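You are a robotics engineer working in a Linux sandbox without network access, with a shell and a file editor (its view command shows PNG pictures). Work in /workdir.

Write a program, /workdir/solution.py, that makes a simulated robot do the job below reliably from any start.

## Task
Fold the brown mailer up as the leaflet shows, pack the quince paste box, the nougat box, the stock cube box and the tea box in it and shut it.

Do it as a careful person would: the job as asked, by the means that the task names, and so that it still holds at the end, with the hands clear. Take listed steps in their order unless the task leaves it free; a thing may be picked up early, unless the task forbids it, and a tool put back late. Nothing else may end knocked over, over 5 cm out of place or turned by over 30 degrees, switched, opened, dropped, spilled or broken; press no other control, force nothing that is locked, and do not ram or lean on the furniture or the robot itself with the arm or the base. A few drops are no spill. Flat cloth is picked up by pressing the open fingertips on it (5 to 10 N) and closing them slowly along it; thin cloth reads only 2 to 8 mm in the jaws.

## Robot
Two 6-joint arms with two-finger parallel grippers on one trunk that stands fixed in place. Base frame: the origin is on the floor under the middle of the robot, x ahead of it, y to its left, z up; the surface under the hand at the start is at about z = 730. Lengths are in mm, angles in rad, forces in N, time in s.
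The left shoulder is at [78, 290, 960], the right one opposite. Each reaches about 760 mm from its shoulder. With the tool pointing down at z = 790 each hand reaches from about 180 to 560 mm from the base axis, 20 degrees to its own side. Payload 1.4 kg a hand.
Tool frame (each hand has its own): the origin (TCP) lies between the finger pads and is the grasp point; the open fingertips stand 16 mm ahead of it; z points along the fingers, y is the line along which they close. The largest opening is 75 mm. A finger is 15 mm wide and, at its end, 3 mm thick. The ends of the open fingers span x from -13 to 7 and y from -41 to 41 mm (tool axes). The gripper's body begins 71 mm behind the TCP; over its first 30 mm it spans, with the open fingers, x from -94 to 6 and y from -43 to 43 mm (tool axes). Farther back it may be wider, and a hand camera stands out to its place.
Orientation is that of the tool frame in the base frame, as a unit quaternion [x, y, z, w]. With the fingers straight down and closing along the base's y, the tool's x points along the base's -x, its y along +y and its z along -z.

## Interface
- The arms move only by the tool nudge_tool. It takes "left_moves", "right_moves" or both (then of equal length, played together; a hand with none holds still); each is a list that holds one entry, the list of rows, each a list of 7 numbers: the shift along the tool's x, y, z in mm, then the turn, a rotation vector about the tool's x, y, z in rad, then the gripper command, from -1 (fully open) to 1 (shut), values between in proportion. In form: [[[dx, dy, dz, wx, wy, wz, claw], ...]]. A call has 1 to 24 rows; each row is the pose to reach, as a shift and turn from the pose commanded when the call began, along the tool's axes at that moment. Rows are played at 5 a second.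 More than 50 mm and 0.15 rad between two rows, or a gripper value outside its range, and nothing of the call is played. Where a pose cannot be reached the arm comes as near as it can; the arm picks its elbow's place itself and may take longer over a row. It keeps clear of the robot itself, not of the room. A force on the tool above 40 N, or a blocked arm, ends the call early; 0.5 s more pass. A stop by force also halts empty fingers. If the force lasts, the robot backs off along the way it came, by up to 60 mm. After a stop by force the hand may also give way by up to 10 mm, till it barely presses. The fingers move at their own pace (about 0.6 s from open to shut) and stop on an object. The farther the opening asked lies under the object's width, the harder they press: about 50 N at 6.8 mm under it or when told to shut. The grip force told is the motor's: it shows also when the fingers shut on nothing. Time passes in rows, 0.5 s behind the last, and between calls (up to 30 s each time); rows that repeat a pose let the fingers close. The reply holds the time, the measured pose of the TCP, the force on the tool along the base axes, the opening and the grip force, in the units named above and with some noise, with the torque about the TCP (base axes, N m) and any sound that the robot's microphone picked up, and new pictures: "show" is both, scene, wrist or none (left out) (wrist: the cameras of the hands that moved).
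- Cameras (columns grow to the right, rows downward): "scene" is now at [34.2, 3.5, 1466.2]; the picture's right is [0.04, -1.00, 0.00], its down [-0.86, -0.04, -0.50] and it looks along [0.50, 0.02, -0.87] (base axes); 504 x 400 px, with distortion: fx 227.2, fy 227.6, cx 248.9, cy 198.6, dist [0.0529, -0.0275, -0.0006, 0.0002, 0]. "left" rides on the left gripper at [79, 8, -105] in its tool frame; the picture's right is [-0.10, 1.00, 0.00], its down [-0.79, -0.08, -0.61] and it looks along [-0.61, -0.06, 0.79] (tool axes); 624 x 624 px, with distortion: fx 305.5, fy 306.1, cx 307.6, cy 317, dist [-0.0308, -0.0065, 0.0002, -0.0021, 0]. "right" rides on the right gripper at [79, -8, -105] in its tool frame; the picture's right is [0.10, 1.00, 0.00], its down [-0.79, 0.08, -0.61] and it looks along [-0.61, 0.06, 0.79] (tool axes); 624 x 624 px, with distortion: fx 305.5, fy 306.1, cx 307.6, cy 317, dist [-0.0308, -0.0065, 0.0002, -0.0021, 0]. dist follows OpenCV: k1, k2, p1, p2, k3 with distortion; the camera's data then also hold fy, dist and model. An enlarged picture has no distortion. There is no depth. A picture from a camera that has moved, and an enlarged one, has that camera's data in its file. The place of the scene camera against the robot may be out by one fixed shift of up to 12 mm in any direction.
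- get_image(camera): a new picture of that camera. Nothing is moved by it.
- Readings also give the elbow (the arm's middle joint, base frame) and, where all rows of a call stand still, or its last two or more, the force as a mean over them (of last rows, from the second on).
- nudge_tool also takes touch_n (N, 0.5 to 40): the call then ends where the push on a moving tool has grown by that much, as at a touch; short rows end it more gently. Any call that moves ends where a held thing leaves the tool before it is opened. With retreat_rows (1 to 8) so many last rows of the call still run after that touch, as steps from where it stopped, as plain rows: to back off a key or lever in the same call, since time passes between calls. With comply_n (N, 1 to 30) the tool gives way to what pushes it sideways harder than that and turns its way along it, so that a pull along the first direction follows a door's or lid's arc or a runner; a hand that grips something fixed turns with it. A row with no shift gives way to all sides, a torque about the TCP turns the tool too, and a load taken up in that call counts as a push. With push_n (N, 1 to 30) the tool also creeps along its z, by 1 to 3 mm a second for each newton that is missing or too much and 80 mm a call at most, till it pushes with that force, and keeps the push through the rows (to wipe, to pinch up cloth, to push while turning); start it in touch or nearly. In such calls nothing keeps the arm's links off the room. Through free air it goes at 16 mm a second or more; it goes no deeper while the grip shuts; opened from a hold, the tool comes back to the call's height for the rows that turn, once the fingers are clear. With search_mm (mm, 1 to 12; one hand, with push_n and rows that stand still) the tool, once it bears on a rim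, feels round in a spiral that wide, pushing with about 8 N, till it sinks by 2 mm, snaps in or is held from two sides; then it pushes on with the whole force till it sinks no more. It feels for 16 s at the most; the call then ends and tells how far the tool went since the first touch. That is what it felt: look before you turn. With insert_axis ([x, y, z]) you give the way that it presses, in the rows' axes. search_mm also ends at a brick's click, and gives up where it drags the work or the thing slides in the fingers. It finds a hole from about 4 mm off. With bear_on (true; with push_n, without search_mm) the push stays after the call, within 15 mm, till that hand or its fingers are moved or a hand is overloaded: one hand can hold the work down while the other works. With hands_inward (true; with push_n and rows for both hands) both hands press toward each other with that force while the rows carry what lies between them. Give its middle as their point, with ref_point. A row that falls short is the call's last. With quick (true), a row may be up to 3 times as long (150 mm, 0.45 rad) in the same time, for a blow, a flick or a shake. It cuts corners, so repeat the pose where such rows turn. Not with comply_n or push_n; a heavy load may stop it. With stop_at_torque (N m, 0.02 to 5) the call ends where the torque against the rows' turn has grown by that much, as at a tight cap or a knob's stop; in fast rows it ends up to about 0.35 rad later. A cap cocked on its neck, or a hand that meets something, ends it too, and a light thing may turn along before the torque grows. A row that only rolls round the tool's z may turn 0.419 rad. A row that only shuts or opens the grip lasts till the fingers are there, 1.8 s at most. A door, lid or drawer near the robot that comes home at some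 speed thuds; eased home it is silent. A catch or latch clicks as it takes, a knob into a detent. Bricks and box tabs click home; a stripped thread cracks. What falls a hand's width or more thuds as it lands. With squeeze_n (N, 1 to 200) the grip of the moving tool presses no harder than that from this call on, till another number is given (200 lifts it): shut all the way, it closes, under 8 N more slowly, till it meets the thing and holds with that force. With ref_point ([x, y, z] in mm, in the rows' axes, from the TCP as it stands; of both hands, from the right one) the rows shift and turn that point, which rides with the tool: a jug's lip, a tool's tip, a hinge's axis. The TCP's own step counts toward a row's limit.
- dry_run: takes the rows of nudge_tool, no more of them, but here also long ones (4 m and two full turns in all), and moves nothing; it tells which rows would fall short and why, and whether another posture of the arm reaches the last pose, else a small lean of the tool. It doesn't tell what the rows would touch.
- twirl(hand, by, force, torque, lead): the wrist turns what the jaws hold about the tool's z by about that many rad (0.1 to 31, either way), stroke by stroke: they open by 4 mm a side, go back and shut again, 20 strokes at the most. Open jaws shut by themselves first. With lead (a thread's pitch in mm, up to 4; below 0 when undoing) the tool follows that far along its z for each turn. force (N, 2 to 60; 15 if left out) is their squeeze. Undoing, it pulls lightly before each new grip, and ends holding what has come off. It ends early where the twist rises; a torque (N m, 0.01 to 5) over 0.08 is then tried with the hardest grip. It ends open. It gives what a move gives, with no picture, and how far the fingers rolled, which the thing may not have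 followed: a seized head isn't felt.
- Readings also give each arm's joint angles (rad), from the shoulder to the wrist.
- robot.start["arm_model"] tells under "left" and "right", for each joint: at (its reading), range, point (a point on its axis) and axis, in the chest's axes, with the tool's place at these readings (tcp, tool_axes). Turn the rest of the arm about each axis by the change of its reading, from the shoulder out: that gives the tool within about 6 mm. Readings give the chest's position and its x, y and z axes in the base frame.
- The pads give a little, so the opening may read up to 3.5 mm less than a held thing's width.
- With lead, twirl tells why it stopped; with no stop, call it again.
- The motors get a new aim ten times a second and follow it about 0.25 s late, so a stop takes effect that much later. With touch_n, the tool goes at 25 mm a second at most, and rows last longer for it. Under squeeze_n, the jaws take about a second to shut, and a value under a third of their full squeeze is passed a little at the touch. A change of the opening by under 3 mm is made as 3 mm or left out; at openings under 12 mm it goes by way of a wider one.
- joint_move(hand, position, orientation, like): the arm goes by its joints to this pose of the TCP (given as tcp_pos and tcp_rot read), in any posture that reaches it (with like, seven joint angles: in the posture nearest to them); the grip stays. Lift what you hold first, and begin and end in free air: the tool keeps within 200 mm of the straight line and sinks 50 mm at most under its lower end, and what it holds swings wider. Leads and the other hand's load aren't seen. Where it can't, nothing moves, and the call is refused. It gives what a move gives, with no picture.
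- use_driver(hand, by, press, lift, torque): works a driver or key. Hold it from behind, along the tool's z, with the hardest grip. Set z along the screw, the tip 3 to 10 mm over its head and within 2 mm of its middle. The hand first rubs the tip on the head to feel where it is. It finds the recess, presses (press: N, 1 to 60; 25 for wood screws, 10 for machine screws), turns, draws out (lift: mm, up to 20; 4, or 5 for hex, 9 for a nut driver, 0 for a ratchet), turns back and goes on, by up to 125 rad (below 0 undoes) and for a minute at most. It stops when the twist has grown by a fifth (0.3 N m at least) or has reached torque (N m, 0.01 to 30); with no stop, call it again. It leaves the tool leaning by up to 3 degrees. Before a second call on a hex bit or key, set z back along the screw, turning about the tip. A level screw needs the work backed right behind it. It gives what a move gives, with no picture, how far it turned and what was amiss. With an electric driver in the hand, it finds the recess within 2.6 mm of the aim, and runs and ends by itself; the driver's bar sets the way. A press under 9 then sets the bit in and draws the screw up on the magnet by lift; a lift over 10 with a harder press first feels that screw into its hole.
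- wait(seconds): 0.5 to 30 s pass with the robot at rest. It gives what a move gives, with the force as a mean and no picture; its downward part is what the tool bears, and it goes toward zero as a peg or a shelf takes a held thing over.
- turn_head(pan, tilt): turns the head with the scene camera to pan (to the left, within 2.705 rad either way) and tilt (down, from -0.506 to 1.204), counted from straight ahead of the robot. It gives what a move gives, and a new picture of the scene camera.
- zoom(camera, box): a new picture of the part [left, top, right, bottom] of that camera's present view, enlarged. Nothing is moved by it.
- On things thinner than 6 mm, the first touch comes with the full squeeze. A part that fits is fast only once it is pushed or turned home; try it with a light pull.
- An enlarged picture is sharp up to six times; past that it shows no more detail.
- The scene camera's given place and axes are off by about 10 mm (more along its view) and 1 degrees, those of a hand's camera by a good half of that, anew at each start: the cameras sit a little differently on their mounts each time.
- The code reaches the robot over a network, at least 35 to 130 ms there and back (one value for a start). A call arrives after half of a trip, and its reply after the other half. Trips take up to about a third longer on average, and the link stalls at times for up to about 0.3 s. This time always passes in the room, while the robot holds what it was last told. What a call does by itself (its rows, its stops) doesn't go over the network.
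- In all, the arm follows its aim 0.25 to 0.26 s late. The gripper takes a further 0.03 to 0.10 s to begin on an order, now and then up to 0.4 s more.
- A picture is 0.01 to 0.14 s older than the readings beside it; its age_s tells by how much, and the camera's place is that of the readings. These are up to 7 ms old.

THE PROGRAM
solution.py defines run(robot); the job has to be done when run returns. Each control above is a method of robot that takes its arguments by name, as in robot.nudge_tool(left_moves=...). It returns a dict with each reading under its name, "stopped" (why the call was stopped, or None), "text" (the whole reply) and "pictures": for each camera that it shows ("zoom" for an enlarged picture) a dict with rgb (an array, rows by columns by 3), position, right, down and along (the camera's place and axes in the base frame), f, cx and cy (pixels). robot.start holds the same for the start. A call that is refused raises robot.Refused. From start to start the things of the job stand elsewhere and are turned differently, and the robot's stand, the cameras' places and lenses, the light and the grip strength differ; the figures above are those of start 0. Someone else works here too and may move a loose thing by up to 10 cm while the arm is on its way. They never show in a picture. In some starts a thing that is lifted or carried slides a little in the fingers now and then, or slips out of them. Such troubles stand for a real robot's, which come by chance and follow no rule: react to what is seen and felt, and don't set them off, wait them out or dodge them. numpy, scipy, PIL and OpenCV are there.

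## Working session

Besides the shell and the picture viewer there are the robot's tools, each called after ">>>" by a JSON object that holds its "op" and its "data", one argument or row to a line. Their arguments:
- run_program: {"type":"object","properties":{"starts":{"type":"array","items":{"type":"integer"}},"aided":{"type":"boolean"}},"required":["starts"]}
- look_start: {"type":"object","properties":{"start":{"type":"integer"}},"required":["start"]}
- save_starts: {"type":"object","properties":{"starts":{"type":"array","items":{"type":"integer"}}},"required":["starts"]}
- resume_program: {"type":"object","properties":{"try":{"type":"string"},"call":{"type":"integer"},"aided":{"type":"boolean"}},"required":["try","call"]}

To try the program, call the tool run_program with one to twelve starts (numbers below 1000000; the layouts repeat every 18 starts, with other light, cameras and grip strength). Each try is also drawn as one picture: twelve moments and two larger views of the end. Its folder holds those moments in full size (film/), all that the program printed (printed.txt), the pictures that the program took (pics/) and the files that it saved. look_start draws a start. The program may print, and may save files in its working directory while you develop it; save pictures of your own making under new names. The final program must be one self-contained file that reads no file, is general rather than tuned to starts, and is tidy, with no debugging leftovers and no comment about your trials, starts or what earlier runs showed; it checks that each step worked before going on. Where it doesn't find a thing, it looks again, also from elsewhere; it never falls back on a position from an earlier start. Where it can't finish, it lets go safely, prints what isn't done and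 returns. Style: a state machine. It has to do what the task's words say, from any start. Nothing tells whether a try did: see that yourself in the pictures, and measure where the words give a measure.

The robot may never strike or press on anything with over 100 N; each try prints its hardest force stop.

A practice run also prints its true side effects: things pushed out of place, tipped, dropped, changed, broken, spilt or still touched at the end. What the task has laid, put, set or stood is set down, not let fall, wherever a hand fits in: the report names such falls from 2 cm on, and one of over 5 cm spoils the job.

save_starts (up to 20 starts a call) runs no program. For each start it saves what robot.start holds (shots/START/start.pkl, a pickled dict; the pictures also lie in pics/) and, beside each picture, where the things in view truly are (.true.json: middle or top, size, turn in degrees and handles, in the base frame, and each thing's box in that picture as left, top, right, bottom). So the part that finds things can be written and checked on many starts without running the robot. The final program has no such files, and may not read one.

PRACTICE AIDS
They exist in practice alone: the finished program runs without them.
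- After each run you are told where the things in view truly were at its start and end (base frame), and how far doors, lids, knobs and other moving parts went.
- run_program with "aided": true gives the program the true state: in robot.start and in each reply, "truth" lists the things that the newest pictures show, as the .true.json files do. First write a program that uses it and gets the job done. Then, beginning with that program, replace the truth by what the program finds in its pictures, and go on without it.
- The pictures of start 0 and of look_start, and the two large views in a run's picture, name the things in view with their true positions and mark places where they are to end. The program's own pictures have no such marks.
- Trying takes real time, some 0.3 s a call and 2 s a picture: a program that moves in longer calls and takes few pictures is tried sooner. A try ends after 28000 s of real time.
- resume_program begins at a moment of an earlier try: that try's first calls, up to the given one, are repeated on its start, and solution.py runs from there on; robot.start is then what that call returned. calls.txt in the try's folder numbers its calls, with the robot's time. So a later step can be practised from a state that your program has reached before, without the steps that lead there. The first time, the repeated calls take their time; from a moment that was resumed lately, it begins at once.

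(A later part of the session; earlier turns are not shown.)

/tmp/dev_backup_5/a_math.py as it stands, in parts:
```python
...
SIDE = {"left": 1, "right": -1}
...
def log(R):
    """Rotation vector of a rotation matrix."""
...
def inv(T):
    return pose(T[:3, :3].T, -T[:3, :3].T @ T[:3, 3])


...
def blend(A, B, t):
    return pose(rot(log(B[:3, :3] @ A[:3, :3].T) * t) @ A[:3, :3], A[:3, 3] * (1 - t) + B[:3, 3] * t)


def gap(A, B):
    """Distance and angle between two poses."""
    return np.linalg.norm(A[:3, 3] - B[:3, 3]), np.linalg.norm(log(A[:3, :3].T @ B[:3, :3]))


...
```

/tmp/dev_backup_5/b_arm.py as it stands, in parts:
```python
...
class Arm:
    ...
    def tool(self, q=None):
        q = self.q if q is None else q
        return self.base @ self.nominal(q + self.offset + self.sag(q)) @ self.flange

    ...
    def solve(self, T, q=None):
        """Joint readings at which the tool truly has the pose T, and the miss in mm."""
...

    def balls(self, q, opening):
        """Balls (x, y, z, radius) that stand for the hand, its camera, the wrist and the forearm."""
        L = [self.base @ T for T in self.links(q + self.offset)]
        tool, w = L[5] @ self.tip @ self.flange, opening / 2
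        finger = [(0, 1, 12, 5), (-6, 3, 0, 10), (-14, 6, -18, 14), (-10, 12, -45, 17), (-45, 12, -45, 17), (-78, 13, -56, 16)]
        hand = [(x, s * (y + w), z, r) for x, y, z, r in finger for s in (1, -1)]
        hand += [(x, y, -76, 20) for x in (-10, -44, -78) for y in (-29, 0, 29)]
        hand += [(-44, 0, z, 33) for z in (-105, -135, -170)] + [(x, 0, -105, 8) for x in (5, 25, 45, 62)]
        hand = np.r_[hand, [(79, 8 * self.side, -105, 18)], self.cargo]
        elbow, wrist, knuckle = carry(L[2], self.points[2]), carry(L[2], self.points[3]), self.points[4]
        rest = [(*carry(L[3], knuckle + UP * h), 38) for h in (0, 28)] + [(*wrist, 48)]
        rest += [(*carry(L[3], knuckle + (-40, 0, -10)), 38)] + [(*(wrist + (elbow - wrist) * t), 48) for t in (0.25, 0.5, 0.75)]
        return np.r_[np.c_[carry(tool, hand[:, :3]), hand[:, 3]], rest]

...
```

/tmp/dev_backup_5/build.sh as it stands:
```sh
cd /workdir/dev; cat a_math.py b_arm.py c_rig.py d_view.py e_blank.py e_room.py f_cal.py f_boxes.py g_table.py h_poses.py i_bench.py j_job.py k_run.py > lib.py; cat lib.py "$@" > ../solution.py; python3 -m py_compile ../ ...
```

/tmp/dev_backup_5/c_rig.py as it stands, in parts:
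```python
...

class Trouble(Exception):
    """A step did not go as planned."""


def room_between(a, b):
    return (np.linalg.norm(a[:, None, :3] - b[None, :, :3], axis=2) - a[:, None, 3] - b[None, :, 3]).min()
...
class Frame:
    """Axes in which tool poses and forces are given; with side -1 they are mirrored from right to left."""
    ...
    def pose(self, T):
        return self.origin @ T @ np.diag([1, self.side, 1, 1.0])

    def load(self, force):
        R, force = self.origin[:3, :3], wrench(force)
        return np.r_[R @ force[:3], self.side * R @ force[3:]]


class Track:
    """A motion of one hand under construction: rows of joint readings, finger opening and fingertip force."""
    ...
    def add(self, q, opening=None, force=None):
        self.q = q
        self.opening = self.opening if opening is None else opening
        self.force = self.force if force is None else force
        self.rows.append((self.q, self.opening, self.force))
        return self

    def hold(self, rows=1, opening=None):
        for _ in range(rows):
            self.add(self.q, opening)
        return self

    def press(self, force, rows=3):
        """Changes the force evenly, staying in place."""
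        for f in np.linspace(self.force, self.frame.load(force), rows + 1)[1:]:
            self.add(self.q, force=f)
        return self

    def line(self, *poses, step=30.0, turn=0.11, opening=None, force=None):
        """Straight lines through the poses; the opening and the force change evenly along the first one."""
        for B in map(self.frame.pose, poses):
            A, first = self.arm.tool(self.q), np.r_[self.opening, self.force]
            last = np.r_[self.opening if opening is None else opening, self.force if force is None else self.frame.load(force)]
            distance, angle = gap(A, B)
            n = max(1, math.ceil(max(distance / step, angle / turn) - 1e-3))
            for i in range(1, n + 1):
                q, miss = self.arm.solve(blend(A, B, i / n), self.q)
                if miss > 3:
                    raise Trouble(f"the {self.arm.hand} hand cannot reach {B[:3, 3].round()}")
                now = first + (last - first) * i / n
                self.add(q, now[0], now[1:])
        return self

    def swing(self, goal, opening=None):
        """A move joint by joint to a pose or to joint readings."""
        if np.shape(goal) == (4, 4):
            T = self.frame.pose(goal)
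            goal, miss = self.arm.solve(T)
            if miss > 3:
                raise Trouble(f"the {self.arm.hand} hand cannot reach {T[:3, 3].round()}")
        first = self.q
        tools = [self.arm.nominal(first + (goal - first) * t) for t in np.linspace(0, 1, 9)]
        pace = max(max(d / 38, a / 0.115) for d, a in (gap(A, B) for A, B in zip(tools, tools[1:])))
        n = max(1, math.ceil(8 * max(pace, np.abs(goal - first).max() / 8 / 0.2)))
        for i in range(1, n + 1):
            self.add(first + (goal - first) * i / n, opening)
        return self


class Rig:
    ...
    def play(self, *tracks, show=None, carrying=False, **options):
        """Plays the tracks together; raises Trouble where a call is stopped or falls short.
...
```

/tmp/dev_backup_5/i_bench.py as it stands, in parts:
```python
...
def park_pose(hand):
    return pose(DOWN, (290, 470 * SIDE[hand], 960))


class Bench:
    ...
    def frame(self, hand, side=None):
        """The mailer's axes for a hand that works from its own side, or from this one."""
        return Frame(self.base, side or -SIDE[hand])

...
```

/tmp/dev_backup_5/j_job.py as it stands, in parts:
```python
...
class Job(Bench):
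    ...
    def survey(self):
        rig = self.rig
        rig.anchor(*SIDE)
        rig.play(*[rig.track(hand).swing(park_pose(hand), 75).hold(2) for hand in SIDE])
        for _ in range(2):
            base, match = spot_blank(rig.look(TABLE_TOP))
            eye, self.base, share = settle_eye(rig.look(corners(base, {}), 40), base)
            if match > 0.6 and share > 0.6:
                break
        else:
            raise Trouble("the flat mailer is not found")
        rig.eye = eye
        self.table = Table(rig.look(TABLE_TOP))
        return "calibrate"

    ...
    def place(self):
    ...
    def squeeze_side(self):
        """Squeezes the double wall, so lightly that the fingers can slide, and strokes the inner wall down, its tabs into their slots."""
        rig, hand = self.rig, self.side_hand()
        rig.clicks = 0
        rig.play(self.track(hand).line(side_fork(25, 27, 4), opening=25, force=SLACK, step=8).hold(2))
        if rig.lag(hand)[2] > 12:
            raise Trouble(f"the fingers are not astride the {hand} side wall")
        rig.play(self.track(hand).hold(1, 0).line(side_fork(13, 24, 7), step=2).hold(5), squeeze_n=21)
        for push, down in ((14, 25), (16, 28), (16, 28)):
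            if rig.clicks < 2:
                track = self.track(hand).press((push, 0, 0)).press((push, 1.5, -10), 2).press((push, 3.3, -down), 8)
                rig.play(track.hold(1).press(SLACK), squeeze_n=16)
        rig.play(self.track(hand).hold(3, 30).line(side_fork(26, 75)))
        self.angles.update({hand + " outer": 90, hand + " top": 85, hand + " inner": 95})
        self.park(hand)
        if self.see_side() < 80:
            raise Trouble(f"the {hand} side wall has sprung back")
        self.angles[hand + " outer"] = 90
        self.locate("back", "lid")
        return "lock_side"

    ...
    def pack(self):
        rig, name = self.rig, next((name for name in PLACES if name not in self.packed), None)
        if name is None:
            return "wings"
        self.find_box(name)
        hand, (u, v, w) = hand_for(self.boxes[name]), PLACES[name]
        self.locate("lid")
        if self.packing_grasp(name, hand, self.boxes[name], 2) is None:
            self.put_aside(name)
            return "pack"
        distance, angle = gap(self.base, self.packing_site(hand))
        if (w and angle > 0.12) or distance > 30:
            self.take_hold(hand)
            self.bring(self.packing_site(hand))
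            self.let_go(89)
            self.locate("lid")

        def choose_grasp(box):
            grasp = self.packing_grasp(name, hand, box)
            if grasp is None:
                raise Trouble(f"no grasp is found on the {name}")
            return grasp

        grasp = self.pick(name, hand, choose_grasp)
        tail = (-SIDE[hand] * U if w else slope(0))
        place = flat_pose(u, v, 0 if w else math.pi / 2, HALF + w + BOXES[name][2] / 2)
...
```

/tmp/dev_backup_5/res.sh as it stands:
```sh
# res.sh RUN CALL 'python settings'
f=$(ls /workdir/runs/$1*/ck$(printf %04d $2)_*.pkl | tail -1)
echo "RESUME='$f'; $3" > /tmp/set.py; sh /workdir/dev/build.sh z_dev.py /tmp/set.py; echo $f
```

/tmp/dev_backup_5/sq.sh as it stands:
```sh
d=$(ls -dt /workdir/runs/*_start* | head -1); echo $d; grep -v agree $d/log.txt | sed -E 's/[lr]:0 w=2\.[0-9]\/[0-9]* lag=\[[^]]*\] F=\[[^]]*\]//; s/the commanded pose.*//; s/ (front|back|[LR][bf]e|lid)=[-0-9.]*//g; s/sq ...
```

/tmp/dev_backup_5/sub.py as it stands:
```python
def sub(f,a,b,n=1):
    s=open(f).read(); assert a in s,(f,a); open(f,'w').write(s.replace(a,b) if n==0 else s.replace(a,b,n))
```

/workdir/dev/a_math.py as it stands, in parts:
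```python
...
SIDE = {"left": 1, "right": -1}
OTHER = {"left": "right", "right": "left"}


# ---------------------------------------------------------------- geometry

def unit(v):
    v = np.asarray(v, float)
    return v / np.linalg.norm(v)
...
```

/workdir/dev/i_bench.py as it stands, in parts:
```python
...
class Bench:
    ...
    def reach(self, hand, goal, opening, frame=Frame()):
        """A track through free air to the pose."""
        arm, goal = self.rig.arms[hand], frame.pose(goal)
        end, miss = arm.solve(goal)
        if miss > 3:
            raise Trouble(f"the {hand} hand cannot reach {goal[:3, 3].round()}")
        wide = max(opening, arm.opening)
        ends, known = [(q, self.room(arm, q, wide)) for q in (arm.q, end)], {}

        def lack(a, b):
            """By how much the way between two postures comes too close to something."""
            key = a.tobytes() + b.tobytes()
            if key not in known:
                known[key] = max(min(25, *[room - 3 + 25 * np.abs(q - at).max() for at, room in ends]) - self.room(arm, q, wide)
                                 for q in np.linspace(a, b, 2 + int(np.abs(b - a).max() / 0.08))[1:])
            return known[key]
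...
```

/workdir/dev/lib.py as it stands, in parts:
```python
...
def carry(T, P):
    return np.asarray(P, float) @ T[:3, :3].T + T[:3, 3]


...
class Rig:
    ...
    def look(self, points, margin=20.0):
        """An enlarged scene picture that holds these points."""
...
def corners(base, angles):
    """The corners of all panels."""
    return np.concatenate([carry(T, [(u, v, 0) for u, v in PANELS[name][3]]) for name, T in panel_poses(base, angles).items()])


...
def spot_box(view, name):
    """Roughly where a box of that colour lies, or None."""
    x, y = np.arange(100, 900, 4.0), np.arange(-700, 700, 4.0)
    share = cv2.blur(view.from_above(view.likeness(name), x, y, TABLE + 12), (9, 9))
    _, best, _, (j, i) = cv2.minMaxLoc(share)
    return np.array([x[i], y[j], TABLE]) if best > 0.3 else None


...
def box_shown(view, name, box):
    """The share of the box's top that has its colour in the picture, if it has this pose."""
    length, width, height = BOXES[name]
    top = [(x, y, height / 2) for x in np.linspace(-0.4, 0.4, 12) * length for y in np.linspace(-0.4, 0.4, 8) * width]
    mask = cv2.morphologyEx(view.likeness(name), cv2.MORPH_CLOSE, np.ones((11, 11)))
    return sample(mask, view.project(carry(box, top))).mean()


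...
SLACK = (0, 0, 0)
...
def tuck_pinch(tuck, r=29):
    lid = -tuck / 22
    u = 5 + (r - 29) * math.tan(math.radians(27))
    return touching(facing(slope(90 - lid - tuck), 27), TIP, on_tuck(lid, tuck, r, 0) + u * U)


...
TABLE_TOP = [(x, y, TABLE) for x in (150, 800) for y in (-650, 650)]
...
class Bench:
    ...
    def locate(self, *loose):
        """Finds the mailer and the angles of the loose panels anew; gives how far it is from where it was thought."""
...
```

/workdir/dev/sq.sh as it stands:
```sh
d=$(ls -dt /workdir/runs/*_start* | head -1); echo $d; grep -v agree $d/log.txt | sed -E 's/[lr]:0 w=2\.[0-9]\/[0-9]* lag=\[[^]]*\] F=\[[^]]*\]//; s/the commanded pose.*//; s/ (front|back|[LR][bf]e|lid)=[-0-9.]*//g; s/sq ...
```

```bash
cd /workdir/dev; cat > /tmp/e.py <<'E'
from sub import sub
sub('c_rig.py', '''class Trouble(Exception):
    """A step did not go as planned."""


''', '')
sub('a_math.py', '''OTHER = {"left": "right", "right": "left"}

''', '''OTHER = {"left": "right", "right": "left"}


class Trouble(Exception):
    """A step did not go as planned."""

''')
sub('b_arm.py', '''    def balls(self, q, opening):''', '''    def joints_for(self, T, q=None):
        """Joint readings for the pose T; at a joint's limit, the tool leans by a few degrees to keep its place."""
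        def misses(q):
            step = inv(T) @ self.tool(q)
            return np.r_[step[:3, 3], 40 * log(step[:3, :3])]

        q, miss = self.solve(T, q)
        if miss > 1:
            limits = self.low + 0.04 - self.offset.clip(max=0), self.high - 0.04 - self.offset.clip(min=0)
            q = least_squares(misses, q.clip(*limits), bounds=limits, max_nfev=30).x
            if np.linalg.norm(misses(q)) > 3:
                raise Trouble(f"the {self.hand} hand cannot reach {T[:3, 3].round()}")
        return q

    def balls(self, q, opening):''')
sub('c_rig.py', '''                q, miss = self.arm.solve(blend(A, B, i / n), self.q)
                if miss > 3:
                    raise Trouble(f"the {self.arm.hand} hand cannot reach {B[:3, 3].round()}")
                now = first + (last - first) * i / n
                self.add(q, now[0], now[1:])
''', '''                now = first + (last - first) * i / n
                self.add(self.arm.joints_for(blend(A, B, i / n), self.q), now[0], now[1:])
''')
sub('c_rig.py', '''        """A move joint by joint to a pose or to joint readings."""
        if np.shape(goal) == (4, 4):
            T = self.frame.pose(goal)
            goal, miss = self.arm.solve(T)
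            if miss > 3:
                raise Trouble(f"the {self.arm.hand} hand cannot reach {T[:3, 3].round()}")
''', '''        """A move joint by joint to these joint readings."""
''')
sub('j_job.py', '''rig.track(hand).swing(park_pose(hand), 75).hold(2) for hand in SIDE]''', '''Track(arm).swing(arm.joints_for(park_pose(hand)), 75).hold(2) for hand, arm in rig.arms.items()]''')
sub('i_bench.py', '''        end, miss = arm.solve(goal)
        if miss > 3:
            raise Trouble(f"the {hand} hand cannot reach {goal[:3, 3].round()}")
        wide = max(opening, arm.opening)
''', '''        end, wide = arm.joints_for(goal), max(opening, arm.opening)
''')
sub('j_job.py', '''        for push, down in ((14, 25), (16, 28), (16, 28)):
            if rig.clicks < 2:
                track = self.track(hand).press((push, 0, 0)).press((push, 1.5, -10), 2).press((push, 3.3, -down), 8)
                rig.play(track.hold(1).press(SLACK), squeeze_n=16)
''', '''        for stroke, (push, down) in enumerate([(14, 25)] + 3 * [(16, 28)]):
            if rig.clicks > 1:
                break
            if stroke == 2:
                rig.play(self.track(hand).hold(5), squeeze_n=30)
            track = self.track(hand).press((push, 0, 0)).press((push, 1.5, -10), 2).press((push, 3.3, -down), 8)
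            rig.play(track.hold(1).press(SLACK), squeeze_n=16)
''')
E
PYTHONPATH=. python3 /tmp/e.py; grep -n "swing(" *.py | grep -v "^lib\|^s.py\|^old"; sh build.sh; cat > t.py <<'E'
from dv import *
import time
job = load('149_start81', 360)
arm = job.rig.arms['right']
F = Frame(job.base, 1); q = None
for t in (0, 24, 48, 64, 80, 88, 90, 92, 94, 96):
    t0 = time.time()
    T = F.pose(tuck_pinch(t))
    try: q = arm.joints_for(T, q); print(t, np.degrees(q), gap(arm.tool(q), T), time.time() - t0)
    except Trouble as e: print(t, e)
E
python3 t.py; sh res.sh 149_start104 208 "STOP='pack'"
```

```text
c_rig.py:69:    def swing(self, goal, opening=None):
i_bench.py:137:            track.swing(q, opening)
j_job.py:44:        rig.play(*[Track(arm).swing(arm.joints_for(park_pose(hand)), 75).hold(2) for hand, arm in rig.arms.items()])
0 [ 32.31  41.1   56.61  61.31  68.36 -52.14] (np.float64(0.08487365984001523), np.float64(0.00021416712309444154)) 0.0017290115356445312
24 [ 38.52  20.45  94.52  25.28  83.2  -52.1 ] (np.float64(0.05902275460654642), np.float64(0.00019186895220113276)) 0.0009186267852783203
48 [ 45.46  11.95 120.84  -9.65  99.31 -57.39] (np.float64(0.04264092125273768), np.float64(0.0001294191361433811)) 0.0007355213165283203
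64 [ 49.5   14.75 133.85 -37.44 108.89 -64.83] (np.float64(0.022961736169798505), np.float64(0.0001029634039303616)) 0.0007145404815673828
80 [ 52.17  26.95 141.23 -70.56 115.52 -75.75] (np.float64(0.03207428161545419), np.float64(0.00014109743589080841)) 0.0007011890411376953
88 [ 52.84  35.25 141.71 -85.71 117.33 -81.72] (np.float64(0.057529772611507365), np.float64(0.015932584449350185)) 0.011432886123657227
90 [ 53.02  35.69 141.43 -85.71 117.95 -82.32] (np.float64(0.17386729862572042), np.float64(0.04834584550834535)) 0.012450695037841797
92 the right hand cannot reach [434. -16. 900.]
94 the right hand cannot reach [434. -16. 898.]
96 the right hand cannot reach [434. -16. 897.]
/workdir/runs/149_start104/ck0208_squeeze_side.pkl
```

>>> {"op": "resume_program", "data": {
  "try": "149_start104",
  "call": 208,
  "aided": true
}}

```text
start 104: the program ran to its end; ended at 531 s after 35 calls; force stops 0; side effects: none; picture: runs/150_start104/film.png
truly, at the start (base frame, mm): brown mailer middle [448.0, 68.0, 731.0], turned -90.0 degrees; quince paste box middle [609.0, 252.0, 739.0], turned -175.0 degrees; brown mailer inside top [452.0, 68.0, 733.0], turned -90.0 degrees; nougat box middle [464.0, -359.0, 739.0], turned -113.0 degrees; stock cube box middle [495.0, 337.0, 739.0], turned 114.0 degrees; tea box middle [554.0, -218.0, 739.0], turned 103.0 degrees; brown mailer right front ear middle [364.0, -52.0, 731.0], turned to -0.0 degrees (shut 90.0, open 0.0); brown mailer left front ear middle [365.0, 188.0, 731.0], turned to -0.0 degrees (shut 90.0, open 0.0); brown mailer right wall top middle [448.0, -91.0, 731.0], turned to 0.0 degrees (shut 90.0, open 0.0); brown mailer right outer wall middle [448.0, -59.0, 731.0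], turned to -0.0 degrees (shut 90.0, open 0.0); brown mailer right inner wall middle [448.0, -122.0, 731.0], turned to 0.0 degrees (shut 90.0, open 0.0); brown mailer left wall top middle [448.0, 227.0, 731.0], turned to 0.0 degrees (shut 90.0, open 0.0); brown mailer left outer wall middle [448.0, 195.0, 731.0], turned to -0.0 degrees (shut 90.0, open 0.0); brown mailer left inner wall middle [449.0, 258.0, 731.0], turned to 0.0 degrees (shut 90.0, open 0.0); brown mailer front wall middle [363.0, 68.0, 731.0], turned to 0.0 degrees (shut 90.0, open 0.0); brown mailer right back ear middle [532.0, -52.0, 731.0], turned to 0.0 degrees (shut 90.0, open 0.0)
truly, at the end (base frame, mm): brown mailer middle [430.0, -1.0, 731.0], turned -64.0 degrees; quince paste box middle [361.0, 434.0, 739.0], turned 179.0 degrees; brown mailer inside top [433.0, 0.0, 733.0], turned -64.0 degrees; nougat box middle [487.0, -438.0, 739.0], turned 179.0 degrees; stock cube box middle [483.0, 433.0, 739.0], turned -1.0 degrees; tea box middle [351.0, -438.0, 739.0], turned -1.0 degrees; brown mailer left lid wing middle [434.0, 121.0, 844.0], turned to 0.3 degrees (shut 90.0, open 0.0); brown mailer left wall top middle [387.0, 84.0, 788.0], turned to 93.2 degrees (shut 90.0, open 0.0); brown mailer left back ear middle [416.0, 98.0, 759.0], turned to 89.5 degrees (shut 90.0, open 0.0); brown mailer left outer wall middle [386.0, 87.0, 760.0], turned to 89.5 degrees (shut 90.0, open 0.0); brown mailer left inner wall middle [389.0, 80.0, 760.0], turned to 86.1 degrees (shut 90.0, open 0.0); brown mailer right front ear middle [444.0, -101.0, 759.0], turned to 89.5 degrees (shut 90.0, open 0.0)
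truly, parts that move: brown mailer right front ear turns from 90 (shut) to 0 (open) degrees: -0 at the start, -0 to 92.4 on the way, 89.5 at the end; brown mailer left front ear turns from 90 (shut) to 0 (open) degrees: -0 at the start, -0 to 90 on the way, 89.5 at the end; brown mailer right wall top turns from 90 (shut) to 0 (open) degrees: 0 at the start, 0 to 92.7 on the way, 92.3 at the end; brown mailer right outer wall turns from 90 (shut) to 0 (open) degrees: -0 at the start, -2.1 to 90.6 on the way, 89.5 at the end; brown mailer right inner wall turns from 90 (shut) to 0 (open) degrees: 0 at the start, 0 to 101.7 on the way, 86.9 at the end; brown mailer left wall top turns from 90 (shut) to 0 (open) degrees: 0 at the start, 0 to 98.4 on the way, 93.2 at the end; brown mailer left outer wall turns from 90 (shut) to 0 (open) degrees: -0 at the start, -1.2 to 90.4 on the way, 89.5 at the end; brown mailer left inner wall turns from 90 (shut) to 0 (open) degrees: 0 at the start, 0 to 111 on the way, 86.1 at the end
```

```bash
cd /workdir/dev; sh sq.sh | head -40; echo; grep -A14 "== squeeze_side call 208" ../runs/149_start104/log.txt | cut -c1-170
```

```text
/workdir/runs/150_start104
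==  call 208 t=0 cpu=1
[209]    l:4 w=24.4/2 lag=[-1 -4  2] F=[-2 -3  2] 
[210]    l:10 w=20.9/17 lag=[6 0 5] F=[-2 -3  2] 
[211]    l:17 w=19.8/12 lag=[ 3 -1  6] F=[-3 -2  3] 
[212]    l:17 w=18.3/12 lag=[-3 -3  7] F=[-3 -1  3] 
[213]    l:5 w=11.0/28 lag=[-5 -1  7] F=[-4 -1  3] 
   <214> heard: click, click
[214]    l:17 w=11.9/18 lag=[-8 -2  6] F=[-5 -3  4] 
[215]    l:5 w=29.9/0 lag=[-2 -1 -3] F=[ 1  2 -1] 
[216]   park l:15 w=74.8/0 lag=[ 1  0 -1] F=[0 1 0] 
[218]   locate [423.2  -0.1] turn 4.6 d=0.1 share=0.98 left outer=90 | true [429.0, -2.0, 733.0] -86.0 2 Rinner=87 Router=90 Rtop=
[219]   locate [423.2   0. ] turn 4.4 d=0.3 share=0.99 | true [429.0, -2.0, 733.0] -86.0 1 Rinner=87 Router=90 Rtop=92
== lock_side call 219 t=477 cpu=3
[220]   approach l:15 w=0.0/42 lag=[ 0  0 -1] F=[0 0 1] 
[221]   lock_side l:4 w=0.0/42 lag=[0 0 0] F=[ 1 -1  2] 
[222]   lock_side l:8 w=0.0/42 lag=[-2 -3 -1] F=[-1  0  9] 
[223]   lock_side l:12 w=0.0/42 lag=[-2 -1 -3] F=[ 0  0 -1] 
[224]   lock_side l:4 w=0.0/42 lag=[2 2 1] F=[ 0 -1  1] 
[225]   lock_side l:8 w=0.0/42 lag=[-1 -4  0] F=[-1 -1  8] 
[226]   lock_side l:12 w=0.0/42 lag=[-4 -4 -5] F=[ 1  0 -2] 
[227]   lock_side l:4 w=0.0/42 lag=[-2 -1  0] F=[-1 -1  2] 
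[228]   lock_side l:8 w=0.0/42 lag=[-1 -3 -1] F=[ 0 -1  8] 
[229]   lock_side l:12 w=0.0/42 lag=[-3 -3 -5] F=[ 1  1 -2] 
[230]   lock_side l:4 w=0.0/42 lag=[0 0 0] F=[-1  0  1] 
[231]   lock_side l:8 w=0.0/42 lag=[-2 -5 -2] F=[0 0 8] 
[232]   lock_side l:12 w=0.0/41 lag=[-2 -3 -4] F=[ 0  0 -2] 
[233]   lock_side l:4 w=0.0/42 lag=[-1 -1  0] F=[-2 -1  1] 
[234]   lock_side l:8 w=0.0/42 lag=[ -1 -10 -13] F=[-1  0  2] 
[235]   lock_side l:4 w=0.0/42 lag=[ 1 -1 -1] F=[-1  0 -2] 
[236]   park l:16 w=75.0/0 lag=[-1  0 -1] F=[-2  2  0] 
[238]   locate [422.4  -1.8] turn 4.5 d=0.2 share=0.99 left outer=90 | true [428.0, -3.0, 732.0] -86.0 1 Rinner=87 Router=90 Rtop=
[239]   slide r:12 w=2.2/57 lag=[-2 -1  2] F=[0 0 2]
[240]   let_go r:7 w=30.1/0 lag=[-2 -2 -1] F=[ 1  0 -2]
[241]   park r:19 w=74.8/0 lag=[-1  0  0] F=[2 1 0]
[242]   locate [424.1   0.5] turn 27.3 d=1.1 share=1.00 | true [430.0, -1.0, 731.0] -64.0 0 Linner=86 Louter=90 Ltop=93
== pack call 242 t=531 cpu=5
[243] END [430.0, -1.0, 731.0] -64.0 0 Linner=86 Louter=90 Ltop=93
time 530.8

== squeeze_side call 208 t=449 cpu=21
[209]   squeeze_side l:4 w=24.4/2 lag=[-1 -4  2] F=[-1 -3  2] r:0 w=2.2/57 lag=[ 2 -4 -3] F=[-1  2 13]
[210]   squeeze_side l:10 w=20.5/18 lag=[6 0 5] F=[-3 -3  3] r:0 w=2.2/57 lag=[ 1 -3 -3] F=[-1  2 12]
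[211]   squeeze_side l:17 w=19.6/12 lag=[3 0 6] F=[-1  0  3] r:0 w=2.2/58 lag=[ 0 -3 -3] F=[-1  2 13]
[212]   squeeze_side l:17 w=17.8/11 lag=[-3 -2  7] F=[-2 -1  2] r:0 w=2.2/57 lag=[-5 -3 -3] F=[-3  1 12]
[213]   squeeze_side l:17 w=15.0/10 lag=[-7 -3  4] F=[-1  0  4] r:0 w=2.2/57 lag=[-8 -3 -3] F=[-4  2 11]
[214]   squeeze_side l:5 w=29.9/0 lag=[-1  0 -2] F=[ 2  2 -1] r:0 w=2.2/57 lag=[-8 -3 -3] F=[-3  1 12]
[215]   park l:15 w=74.6/0 lag=[ 0 -1 -1] F=[ 1 -1 -1] r:0 w=2.2/57 lag=[-7 -3 -3] F=[-3  1 12]
      agree 0.750 [422.5   0.4] front=89 back=88 lid=1 base=0 Router=90 Rtop=89 Rinner=91 Louter=50 Ltop=0 Linner=0
      agree 0.777 [422.5   0.4] front=89 back=88 lid=1 base=0 Router=90 Rtop=89 Rinner=91 Louter=78 Ltop=0 Linner=0
      agree 0.786 [422.6   0.6] front=89 back=88 lid=1 base=0 Router=90 Rtop=89 Rinner=91 Louter=56 Ltop=41 Linner=0
      agree 0.738 [422.6   0.4] front=89 back=88 lid=1 base=0 Router=90 Rtop=89 Rinner=91 Louter=94 Ltop=41 Linner=0
      agree 0.752 [422.5   0.4] front=89 back=88 lid=1 base=0 Router=90 Rtop=89 Rinner=91 Louter=50 Ltop=3 Linner=3
      agree 0.752 [422.5   0.4] front=89 back=88 lid=1 base=0 Router=90 Rtop=89 Rinner=91 Louter=50 Ltop=3 Linner=3
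      agree 0.790 [422.5   0.3] front=89 back=88 lid=1 base=0 Router=90 Rtop=89 Rinner=91 Louter=52 Ltop=46 Linner=66
```

```bash
cd /workdir/dev; which black autopep8 ruff yapf pyflakes flake8 pycodestyle; awk 'length>120' lib.py | wc -l;  awk 'length>130' lib.py | wc -l; awk 'length>140' lib.py | wc -l; wc lib.py; cat d_view.py e_blank.py e_room.py f_cal.py
```

```text
84
31
4
  2229  13931 111697 lib.py

# ---------------------------------------------------------------- pictures

TINTS = {"card": (0.20, 0.305), "quince paste box": (0.56, 0.07), "nougat box": (-0.19, -0.26),
         "stock cube box": (0.18, 1.0), "tea box": (-0.29, 0.29)}   # log red/green, log green/blue against the table


def project(lens, camera, P):
    X = (np.asarray(P, float) - camera[:3, 3]) @ camera[:3, :3]
    z = np.maximum(X[..., 2], 5)
    x, y = X[..., 0] / z, X[..., 1] / z
    if lens.get("dist") is not None:
        k1, k2, p1, p2, k3 = lens["dist"]
        r = np.minimum(x * x + y * y, 2.5)
        g = 1 + r * (k1 + r * (k2 + r * k3))
        x, y = x * g + 2 * p1 * x * y + p2 * (r + 2 * x * x), y * g + p1 * (r + 2 * y * y) + 2 * p2 * x * y
    return np.stack([x * lens["f"] + lens["cx"], y * lens.get("fy", lens["f"]) + lens["cy"]], -1)


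def sample(image, xy):
    return map_coordinates(image, [xy[..., 1], xy[..., 0]], order=1, mode="nearest")


class View:
    """A picture with the true pose of its camera."""

    def __init__(self, picture, camera, balls=np.zeros((0, 4)), white=None):
        self.lens = {k: picture[k] for k in ("f", "fy", "cx", "cy", "dist") if k in picture}
        self.rgb, self.camera, self.balls = picture["rgb"], camera, balls
        self.height, self.width = self.rgb.shape[:2]
        smooth = cv2.GaussianBlur(self.rgb.astype("f4"), (0, 0), 0.7)
        self.grey, self.warmth = smooth.mean(2), smooth[..., 0] - smooth[..., 2]
        logs = np.log(smooth + 4)
        self.chroma = logs[..., :2] - logs[..., 1:]
        self.white = white

    def project(self, P, camera=None):
        return project(self.lens, self.camera if camera is None else camera, P)

    def inside(self, xy, border=3):
        x, y = xy[..., 0], xy[..., 1]
        return (x > border) & (x < self.width - 1 - border) & (y > border) & (y < self.height - 1 - border)

    def in_sight(self, P):
        """Which of the points are neither behind an arm or the arms' plate nor seen close beside them."""
        eye = self.camera[:3, 3]
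        rays, to = P - eye, self.balls[:, :3] - eye
        rays /= np.linalg.norm(rays, axis=1)[:, None]
        past_plate = (eye[0] + rays[:, 0] * (854 - eye[2]) / rays[:, 2] > 180) | (eye[0] > 180)
        return ((to * to).sum(1) - (rays @ to.T) ** 2 > (self.balls[:, 3] + 5) ** 2).all(1) & past_plate

    def balance(self):
        """The tint of the table: that of the least warm of the not too dark pixels round the picture's middle."""
        if self.white is None:
            around = self.grey > 0.6 * np.median(self.grey)
            around[self.height // 5:-self.height // 5, self.width // 5:-self.width // 5] = False
            chroma = self.chroma[::3, ::3][around[::3, ::3]]
            chroma = chroma[chroma.sum(1) < np.percentile(chroma.sum(1), 18) + 0.22]
            self.white = np.median(chroma, 0)
        return self.white

    def likeness(self, name):
        """Per pixel, 1 for the tint of this thing and 0 for colourless or other tints."""
        tint, chroma = np.array(TINTS[name], "f4"), self.chroma - self.balance()
        size = np.linalg.norm(tint)
        along = chroma @ tint / size ** 2
        across = np.abs(chroma[..., 0] * tint[1] - chroma[..., 1] * tint[0]) / size
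        if name == "card":
            fits = np.clip((2.1 - along) / 0.3, 0, 1) * np.clip((0.144 - across) / 0.05, 0, 1)
        else:
            fits = np.clip((0.1 + 0.15 * size * along - across) / 0.05, 0, 1)
        return (np.clip((along - 0.35) / 0.3, 0, 1) * fits).astype("f4")

    def from_above(self, image, x, y, z, yaw=0.0):
        """The image laid on a level plane; rows follow x and columns y, both turned by yaw."""
        X, Y = np.meshgrid(x, y, indexing="ij")
        xy = self.project(np.stack([X, Y, np.full(X.shape, z)], -1) @ rot([0, 0, yaw]).T).astype("f4")
        return cv2.remap(image, xy[..., 0], xy[..., 1], cv2.INTER_LINEAR)


# ---------------------------------------------------------------- the mailer

HALF = 1.4                                          # half the thickness of the card


def mirror(points, u=1, v=1):
    return [(a * u, b * v) for a, b in points]


def make_panels():
    """name: (parent, point on the crease, crease axis, outline), with u to the right and v toward the lid.

    The crease between base and back wall stays on the table, and the angles of both are counted from the table."""
    ear = [(95, 59.5), (143.5, 59.5), (147.2, 63.2), (147.2, 95.2), (122.3, 109.3), (95, 110.8)]
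    wing = [(87.5, 116.5), (95.5, 117.8), (103.3, 121.5), (109.8, 126.8), (119.5, 137.4), (127.5, 149),
            (135.2, 163.6), (135.2, 200.5), (87.5, 216.8)]
    tuck = [(82.5, 223.3), (82.5, 253), (81.2, 260.5), (75.2, 269), (68.4, 273), (60, 274.6)]
    front = [(95, -56.5), (95, -112.9), (10.8, -112.9), (8.8, -106.8), (4, -102.5)]
    outer = [(98.2, 56.5), (104, 57.9), (155.4, 57.9)]
    top = [(155.4, 53.6), (162.2, 53.6)]
    inner = [(162.2, 53.6), (217, 50.6), (217, 40.3), (219.9, 38), (219.9, 20.5), (217, 18.3)]
    panels = {
        "base": (None, (0, 56.5), (-1, 0), [(-98.2, -56.5), (98.2, -56.5), (98.2, 56.5), (-98.2, 56.5)]),
        "front": ("base", (0, -56.5), (-1, 0), front + mirror(front, -1)[::-1]),
        "back": (None, (0, 56.5), (1, 0), [(-95, 56.5), (95, 56.5), (95, 113.8), (-95, 113.8)]),
        "lid": ("back", (0, 113.8), (1, 0), [(-87.5, 113.8), (87.5, 113.8), (87.5, 223.3), (-87.5, 223.3)]),
        "tuck": ("lid", (0, 223.3), (1, 0), tuck + mirror(tuck, -1)[::-1])}
    for hand, side in SIDE.items():
        s = -side
        panels[hand + " front ear"] = ("front", (95 * s, 0), (0, -s), mirror(ear, s, -1))
        panels[hand + " back ear"] = ("back", (95 * s, 0), (0, -s), mirror(ear, s))
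        panels[hand + " wing"] = ("lid", (87.1 * s, 0), (0, -s), mirror(wing, s))
        parent = "base"
        for name, half in ((" outer", outer), (" top", top), (" inner", inner)):
            panels[hand + name] = (parent, (half[0][0] * s, 0), (0, -s), mirror(half, s) + mirror(half, s, -1)[::-1])
            parent = hand + name
    return panels


PANELS = make_panels()


def panel_poses(base, angles):
    """For each panel, the transform from the flat blank to the room; angles in degrees."""
    poses, base = {}, shifted(base, -113 * sind(min(angles.get("base", 0), 0)) * UP)      # tipped forward, it rests on its front
    for name, (parent, point, axis, _) in PANELS.items():
        poses[name] = poses.get(parent, base)
        if angles.get(name):
            poses[name] = poses[name] @ hinge(np.r_[point, 0.0], np.r_[axis, 0.0], math.radians(angles[name]))
    return poses


def make_edges():
    """Points along the edges of both faces of all panels: the panel's number, the point and the edge's direction."""
    found = []
    for k, (_, _, _, outline) in enumerate(PANELS.values()):
        for a, b in zip(np.array(outline, float), np.roll(outline, -1, 0)):
            length = np.linalg.norm(b - a)
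            t, count = (b - a) / length, int(length / 4) * (length >= 5)
            found += [(k, *a + t * (1.5 + (i + 0.5) / count * (length - 3)), w, *t, 0) for i in range(count) for w in (HALF, -HALF)]
    found = np.array(found)
    return found[:, 0].astype(int), found[:, 1:4], found[:, 4:]


EDGE_PANEL, EDGE_POINT, EDGE_WAY = make_edges()
BLANK_MIDDLE = np.array([0.0, 60.0])


def edge_points(poses, chosen=slice(None), along=0.0):
    T = np.array(list(poses.values()))[EDGE_PANEL[chosen]]
    return np.einsum("nij,nj->ni", T[:, :3, :3], EDGE_POINT[chosen] + along * EDGE_WAY[chosen]) + T[:, :3, 3]


def draw_mailer(view, camera, poses):
    """Where the mailer would show in the picture: a mask of twice the picture's size."""
    mask = np.zeros((2 * view.height, 2 * view.width), "u1")
    for name, T in poses.items():
        outline = np.array(PANELS[name][3], float)
        faces = [view.project(carry(T, np.c_[outline, np.full(len(outline), w)]), camera) for w in (HALF, -HALF)]
        a, b = [((2 * face + 0.5).clip(-4000, 4000) * 8).round().astype("i4") for face in faces]
        for shape in [a, b, *np.stack([a, b, np.roll(b, 1, 0), np.roll(a, 1, 0)], 1)]:
            cv2.fillPoly(mask, [shape], 1, shift=3)
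    return mask


def covered(mask, xy):
    x, y = np.moveaxis((2 * xy + 0.5).round().astype(int), -1, 0)
    return mask[y.clip(0, len(mask) - 1), x.clip(0, mask.shape[1] - 1)] > 0


def expected_rim(view, camera, poses):
    """The edge points that should stand out against the room: their numbers, pixels and outward directions."""
    P = edge_points(poses)
    at = view.project(P, camera)
    t = view.project(edge_points(poses, along=1.0), camera) - at
    n = np.c_[t[:, 1], -t[:, 0]] / (np.linalg.norm(t, axis=1)[:, None] + 1e-9)
    mask = draw_mailer(view, camera, poses)
    n[covered(mask, at + 4 * n)] *= -1
    good = ~np.any([covered(mask, at + d * n) for d in (1.2, 3, 6, 9)], 0) & covered(mask, at - 3 * n)
    twin = np.arange(len(at)) ^ 1
    good &= ~(good[twin] & (((at[twin] - at) * n).sum(1) > 0))
    good &= view.inside(at) & ((P - camera[:3, 3]) @ camera[:3, 2] > 20) & view.in_sight(P)
    return np.flatnonzero(good), at[good], n[good]


def find_rim(view, camera, poses, reach):
    """Where the mailer's rim shows within reach pixels of its expected place, and how many points were looked for."""
    chosen, at, n = expected_rim(view, camera, poses)
    s = np.arange(-reach - 3, reach + 3.01, 0.5)
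    profile = sample(view.warmth, at[:, None] + s[None, :, None] * n[:, None])
    fall, s = profile[:, :-4] - profile[:, 4:], s[2:-2]
    k = np.argmax((fall * (1 - 0.3 * (s / (reach + 2)) ** 2))[:, 4:-4], 1) + 4
    i, around = np.arange(len(at)), np.arange(-4, 5)
    weight = np.clip(fall[i[:, None], k[:, None] + around] - 0.4 * fall[i, k][:, None], 1e-6, None)
    edge = at + (s[k] + (weight * around * 0.5).sum(1) / weight.sum(1))[:, None] * n
    card, beside = sample(view.grey, edge - 3 * n), sample(view.grey, edge + 3 * n)
    good = view.inside(edge) & (fall[i, k] > 0.1 * card + 3) & (beside > 0.55 * card)
    return (chosen[good], edge[good], n[good]), len(chosen)


def rim_misses(view, camera, poses, rim):
    chosen, edge, n = rim
    return ((view.project(edge_points(poses, chosen), camera) - edge) * n).sum(1)


def fit_rim(view, model, spread, reaches):
    """Fits model(x) -> (camera, panel poses) to the rim, x being expected within spread of zero.

    Gives x, the rim found and its share of the rim looked for."""
    x = np.zeros(len(spread))
    for reach in reaches:
        rim, wanted = find_rim(view, *model(x), reach)
        if len(rim[0]) < 25:
            return x, tuple(part[:0] for part in rim), 0.0
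        x = least_squares(lambda x: np.r_[rim_misses(view, *model(x), rim), x / spread * reach / 8], x,
                          loss="cauchy", f_scale=reach / 6, x_scale=spread, max_nfev=12).x
    good = np.abs(rim_misses(view, *model(x), rim)) < 1.2
    return x, tuple(part[good] for part in rim), good.sum() / wanted


def blank_mask(points_per_mm, centre, size, yaw=0.0):
    """The flat blank turned by yaw about a point of it that lies mid-picture; rows follow x."""
    mask = np.zeros((size, size), "u1")
    for _, _, _, outline in PANELS.values():
        xy = (np.array(outline) - centre) @ rot([0, 0, yaw])[:2, :2].T * points_per_mm + size // 2
        cv2.fillPoly(mask, [xy[:, ::-1].round().astype("i4")], 1)
    return mask


def spot_blank(view):
    """The rough pose of the flat blank, searched for over the whole table, and how well it matches."""
    x, y = np.arange(-200, 1100, 5.0), np.arange(-900, 900, 5.0)
    card = view.from_above(view.likeness("card"), x, y, TABLE + 2 * HALF)
    best = (-1e9,)
    for yaw in np.radians(np.arange(0, 360, 4)):
        mask = blank_mask(0.2, BLANK_MIDDLE, 111, yaw)
        pattern = (2.0 * mask - cv2.dilate(mask, np.ones((11, 11), "u1"))).astype("f4")
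        _, score, _, (j, i) = cv2.minMaxLoc(cv2.matchTemplate(card, pattern, cv2.TM_CCORR))
        best = max(best, (score / mask.sum(), x[i + 55], y[j + 55], yaw))
    return flat_pose(*best[1:], TABLE + HALF) @ pose(None, (*-BLANK_MIDDLE, 0)), best[0]


def moved(base, x):
    return base @ flat_pose(*x, 0)


def fit_mailer(view, base, angles, loose=(), reaches=(14, 8, 4, 3)):
    """The exact pose of the mailer near this one, with the angles of the loose panels, and the share of its rim seen."""
    limits = {"back": (-5, 92), "lid": (-20, 180) if "tuck" in loose else (-5, 5)}

    def state(x):
        found = {name: np.clip(angles.get(name, 0) + d, *limits.get(name, (-180, 180))) for name, d in zip(loose, x[3:])}
        return moved(base, x[:3]), {**angles, **found}

    x, _, share = fit_rim(view, lambda x: (view.camera, panel_poses(*state(x))), np.r_[30, 30, 0.2, [10] * len(loose)], reaches)
    return *state(x), share


def spot_mailer(view, base, angles):
    """The rough pose of the partly folded mailer within about 130 mm and 40 degrees of this one."""
    card = cv2.resize(view.likeness("card"), None, fx=0.25, fy=0.25, interpolation=cv2.INTER_AREA)
    for turns, reach in ((np.arange(-40, 41, 8), 130), (np.arange(-8, 9, 2), 30)):
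        middle = edge_points(panel_poses(base, angles)).mean(0)
        scale = (view.project(middle + np.eye(3)[:2]) - view.project(middle)).T / 4      # pixels per mm along x and y
        border, best = int(reach * np.abs(scale).max()) + 1, (-np.inf,)
        padded = cv2.copyMakeBorder(card, *[border] * 4, cv2.BORDER_CONSTANT, value=0)
        for turn in turns:
            turned = hinge(middle, UP, math.radians(turn)) @ base
            mask = draw_mailer(view, view.camera, panel_poses(turned, angles)).astype("f4")
            mask = cv2.resize(mask, card.shape[::-1], interpolation=cv2.INTER_AREA)
            pattern = 2 * mask - cv2.dilate(mask, np.ones((9, 9), "u1"))
            _, score, _, at = cv2.minMaxLoc(cv2.matchTemplate(padded, pattern, cv2.TM_CCORR))
            best = max(best, (score / (mask.sum() + 1), turn, at, turned), key=lambda found: found[0])
        base = shifted(best[3], np.r_[np.linalg.solve(scale, np.subtract(best[2], border)), 0])
    return base


def agreement(view, base, angles):
    """How well the mailer in this shape covers the card in the picture, from 0 to 1."""
    mask, card = draw_mailer(view, view.camera, panel_poses(base, angles))[::2, ::2], view.likeness("card")
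    return 2 * (mask * card).sum() / (mask.sum() + card.sum() + 1)


def best_fit(view, starts, loose):
    """Of the fits from these poses and shapes of the mailer, the one that agrees best with the picture."""
    fits = [fit_mailer(view, base, angles, loose) for base, angles in starts]
    return max(fits, key=lambda fit: agreement(view, *fit[:2]) + 0.2 * fit[2])


def room_to_panels(balls, poses):
    """The clearance of the balls from the mailer."""
    room = np.inf
    for name, T in poses.items():
        P, a = carry(inv(T), balls[:, :3]), np.array(PANELS[name][3], float)
        edge, to = np.roll(a, -1, 0) - a, P[:, None, :2] - a
        along = np.clip((to * edge).sum(2) / (edge * edge).sum(1), 0, 1)
        beside = np.linalg.norm(to - along[..., None] * edge, axis=2).min(1)
        turn = edge[:, 0] * to[..., 1] - edge[:, 1] * to[..., 0]
        crossing = ((to[..., 1] >= 0) != (to[..., 1] >= edge[:, 1])) & (turn * edge[:, 1] > 0)
        beside[crossing.sum(1) % 2 == 1] = 0
        room = min(room, (np.hypot(beside, P[:, 2]) - balls[:, 3]).min() - HALF)
    return room


def corners(base, angles):
    """The corners of all panels."""
    return np.concatenate([carry(T, [(u, v, 0) for u, v in PANELS[name][3]]) for name, T in panel_poses(base, angles).items()])


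def standing(x, y, turn):
    """The pose of the mailer with its base at x, y and its lid turned from straight ahead by so many degrees."""
    return flat_pose(x, y, math.radians(turn - 90), TABLE + HALF)


# ---------------------------------------------------------------- calibration on the flat blank

ERROR_SPREAD = np.r_[15, 15, 8, np.radians([0.7, 1.2, 1.2]), np.radians([1.5, 1.5, 3, 1.5]),
                     2, 2, 2, np.radians([0.7, 0.7, 2.5]), 5, 5, 9, np.radians([0.5, 0.5, 0.5])]
OPEN_TIPS = np.array([[5.0, -38.8, 16.0], [5.0, 38.8, 16.0]])


def settle_eye(view, base):
    """The scene camera's pose and the blank's that agree with the picture and with the table's height."""
    spread = np.r_[8, 8, 14, np.radians([0.8, 0.8, 0.8]), 60, 60, 0.5]
    x, _, share = fit_rim(view, lambda x: (view.camera @ twist(x[:6]), panel_poses(moved(base, x[6:]), {})), spread, (16, 10, 6, 4, 3, 3))
    return view.camera @ twist(x[:6]), moved(base, x[6:]), share


def find_tips(arm, views):
    """The pixels of the two open fingertips, which stay dark in all of a hand's pictures."""
    brightest = np.max([v.grey for v in views], 0)
    tips = []
    for guess in project(views[0].lens, arm.mount, OPEN_TIPS):
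        x, y = (guess - 50).round().astype(int)
        window = cv2.resize(brightest[y:y + 140, x:x + 100], None, fx=4, fy=4, interpolation=cv2.INTER_CUBIC)
        dark = np.percentile(window, 3)
        _, labels, stats, _ = cv2.connectedComponentsWithStats((window < dark + 0.35 * (np.median(window) - dark)).astype("u1"))
        rows, columns = np.nonzero(labels == 1 + np.argmax(stats[1:, cv2.CC_STAT_AREA]))
        top = rows < rows.min() + 8
        tips.append(np.array([x, y]) + (np.array([columns[top].mean(), rows.min()]) + 0.5) / 4 - 0.5)
    return np.array(tips)


def calibrate(arm, views):
    """Fits the arm's errors to hand pictures of the flat blank; each view has its joints and the blank's pose."""
    tips, used = find_tips(arm, views), []

    def misses(x):
        arm.set_errors(x)
        parts = [rim_misses(v, arm.tool(v.joints) @ arm.lens, v.poses, v.rim) * 6 / math.sqrt(len(v.rim[0])) for v in used]
        tip_miss = project(views[0].lens, arm.lens, OPEN_TIPS) - tips
        return np.concatenate([*parts, tip_miss.ravel() * 3, x / ERROR_SPREAD])

    spread = np.r_[15, 15, 15, 0.06, 0.06, 0.06]
    for _ in range(2):
        for view in views:
            if view in used:
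                continue
            camera = arm.tool(view.joints) @ arm.lens
            reaches = (20, 12, 8, 4, 3) if len(used) > 1 else (50, 35, 25, 15, 8, 4, 3)
            view.rim = fit_rim(view, lambda x: (camera @ twist(x), view.poses), spread, reaches)[1]
            if len(view.rim[0]) > 90:
                used.append(view)
                arm.set_errors(least_squares(misses, arm.errors, x_scale=ERROR_SPREAD, max_nfev=6).x)
    worst = max((np.std(rim_misses(v, arm.tool(v.joints) @ arm.lens, v.poses, v.rim)) for v in used), default=9)
    return len(used), worst
which: no black in (/usr/local/sbin:/usr/local/bin:/usr/sbin:/usr/bin:/sbin:/bin)
which: no autopep8 in (/usr/local/sbin:/usr/local/bin:/usr/sbin:/usr/bin:/sbin:/bin)
which: no ruff in (/usr/local/sbin:/usr/local/bin:/usr/sbin:/usr/bin:/sbin:/bin)
which: no yapf in (/usr/local/sbin:/usr/local/bin:/usr/sbin:/usr/bin:/sbin:/bin)
which: no pyflakes in (/usr/local/sbin:/usr/local/bin:/usr/sbin:/usr/bin:/sbin:/bin)
which: no flake8 in (/usr/local/sbin:/usr/local/bin:/usr/sbin:/usr/bin:/sbin:/bin)
which: no pycodestyle in (/usr/local/sbin:/usr/local/bin:/usr/sbin:/usr/bin:/sbin:/bin)
```

```bash
cd /workdir/dev; cat > /tmp/e.py <<'E'
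from sub import sub
sub('j_job.py', '''        self.locate("lid")
        if box_shown(rig.look(corners(self.base, self.angles)), name, self.base @ place) < 0.5:
            raise Trouble(f"the {name} does not lie in its place")
        return "pack"
''', '''        self.locate("lid")
        self.check_packed(name)
        return "pack"

    def check_packed(self, name):
        """A box that is not in its place may stay where it lies within the walls; outside them, it is packed again."""
        if box_shown(self.rig.look(corners(self.base, self.angles)), name, self.base @ self.packed[name]) < 0.5:
            near = spot_box(self.rig.look(TABLE_TOP), name)
            if near is None or (np.abs(carry(inv(self.base), near)[:2]) > (100, 70)).any():
                del self.packed[name]
            raise Trouble(f"the {name} does not lie in its place")
''')
E
PYTHONPATH=. python3 /tmp/e.py; echo "WATCH=()" > /tmp/set.py; sh build.sh z_dev.py /tmp/set.py
```

```text
(no output)
```

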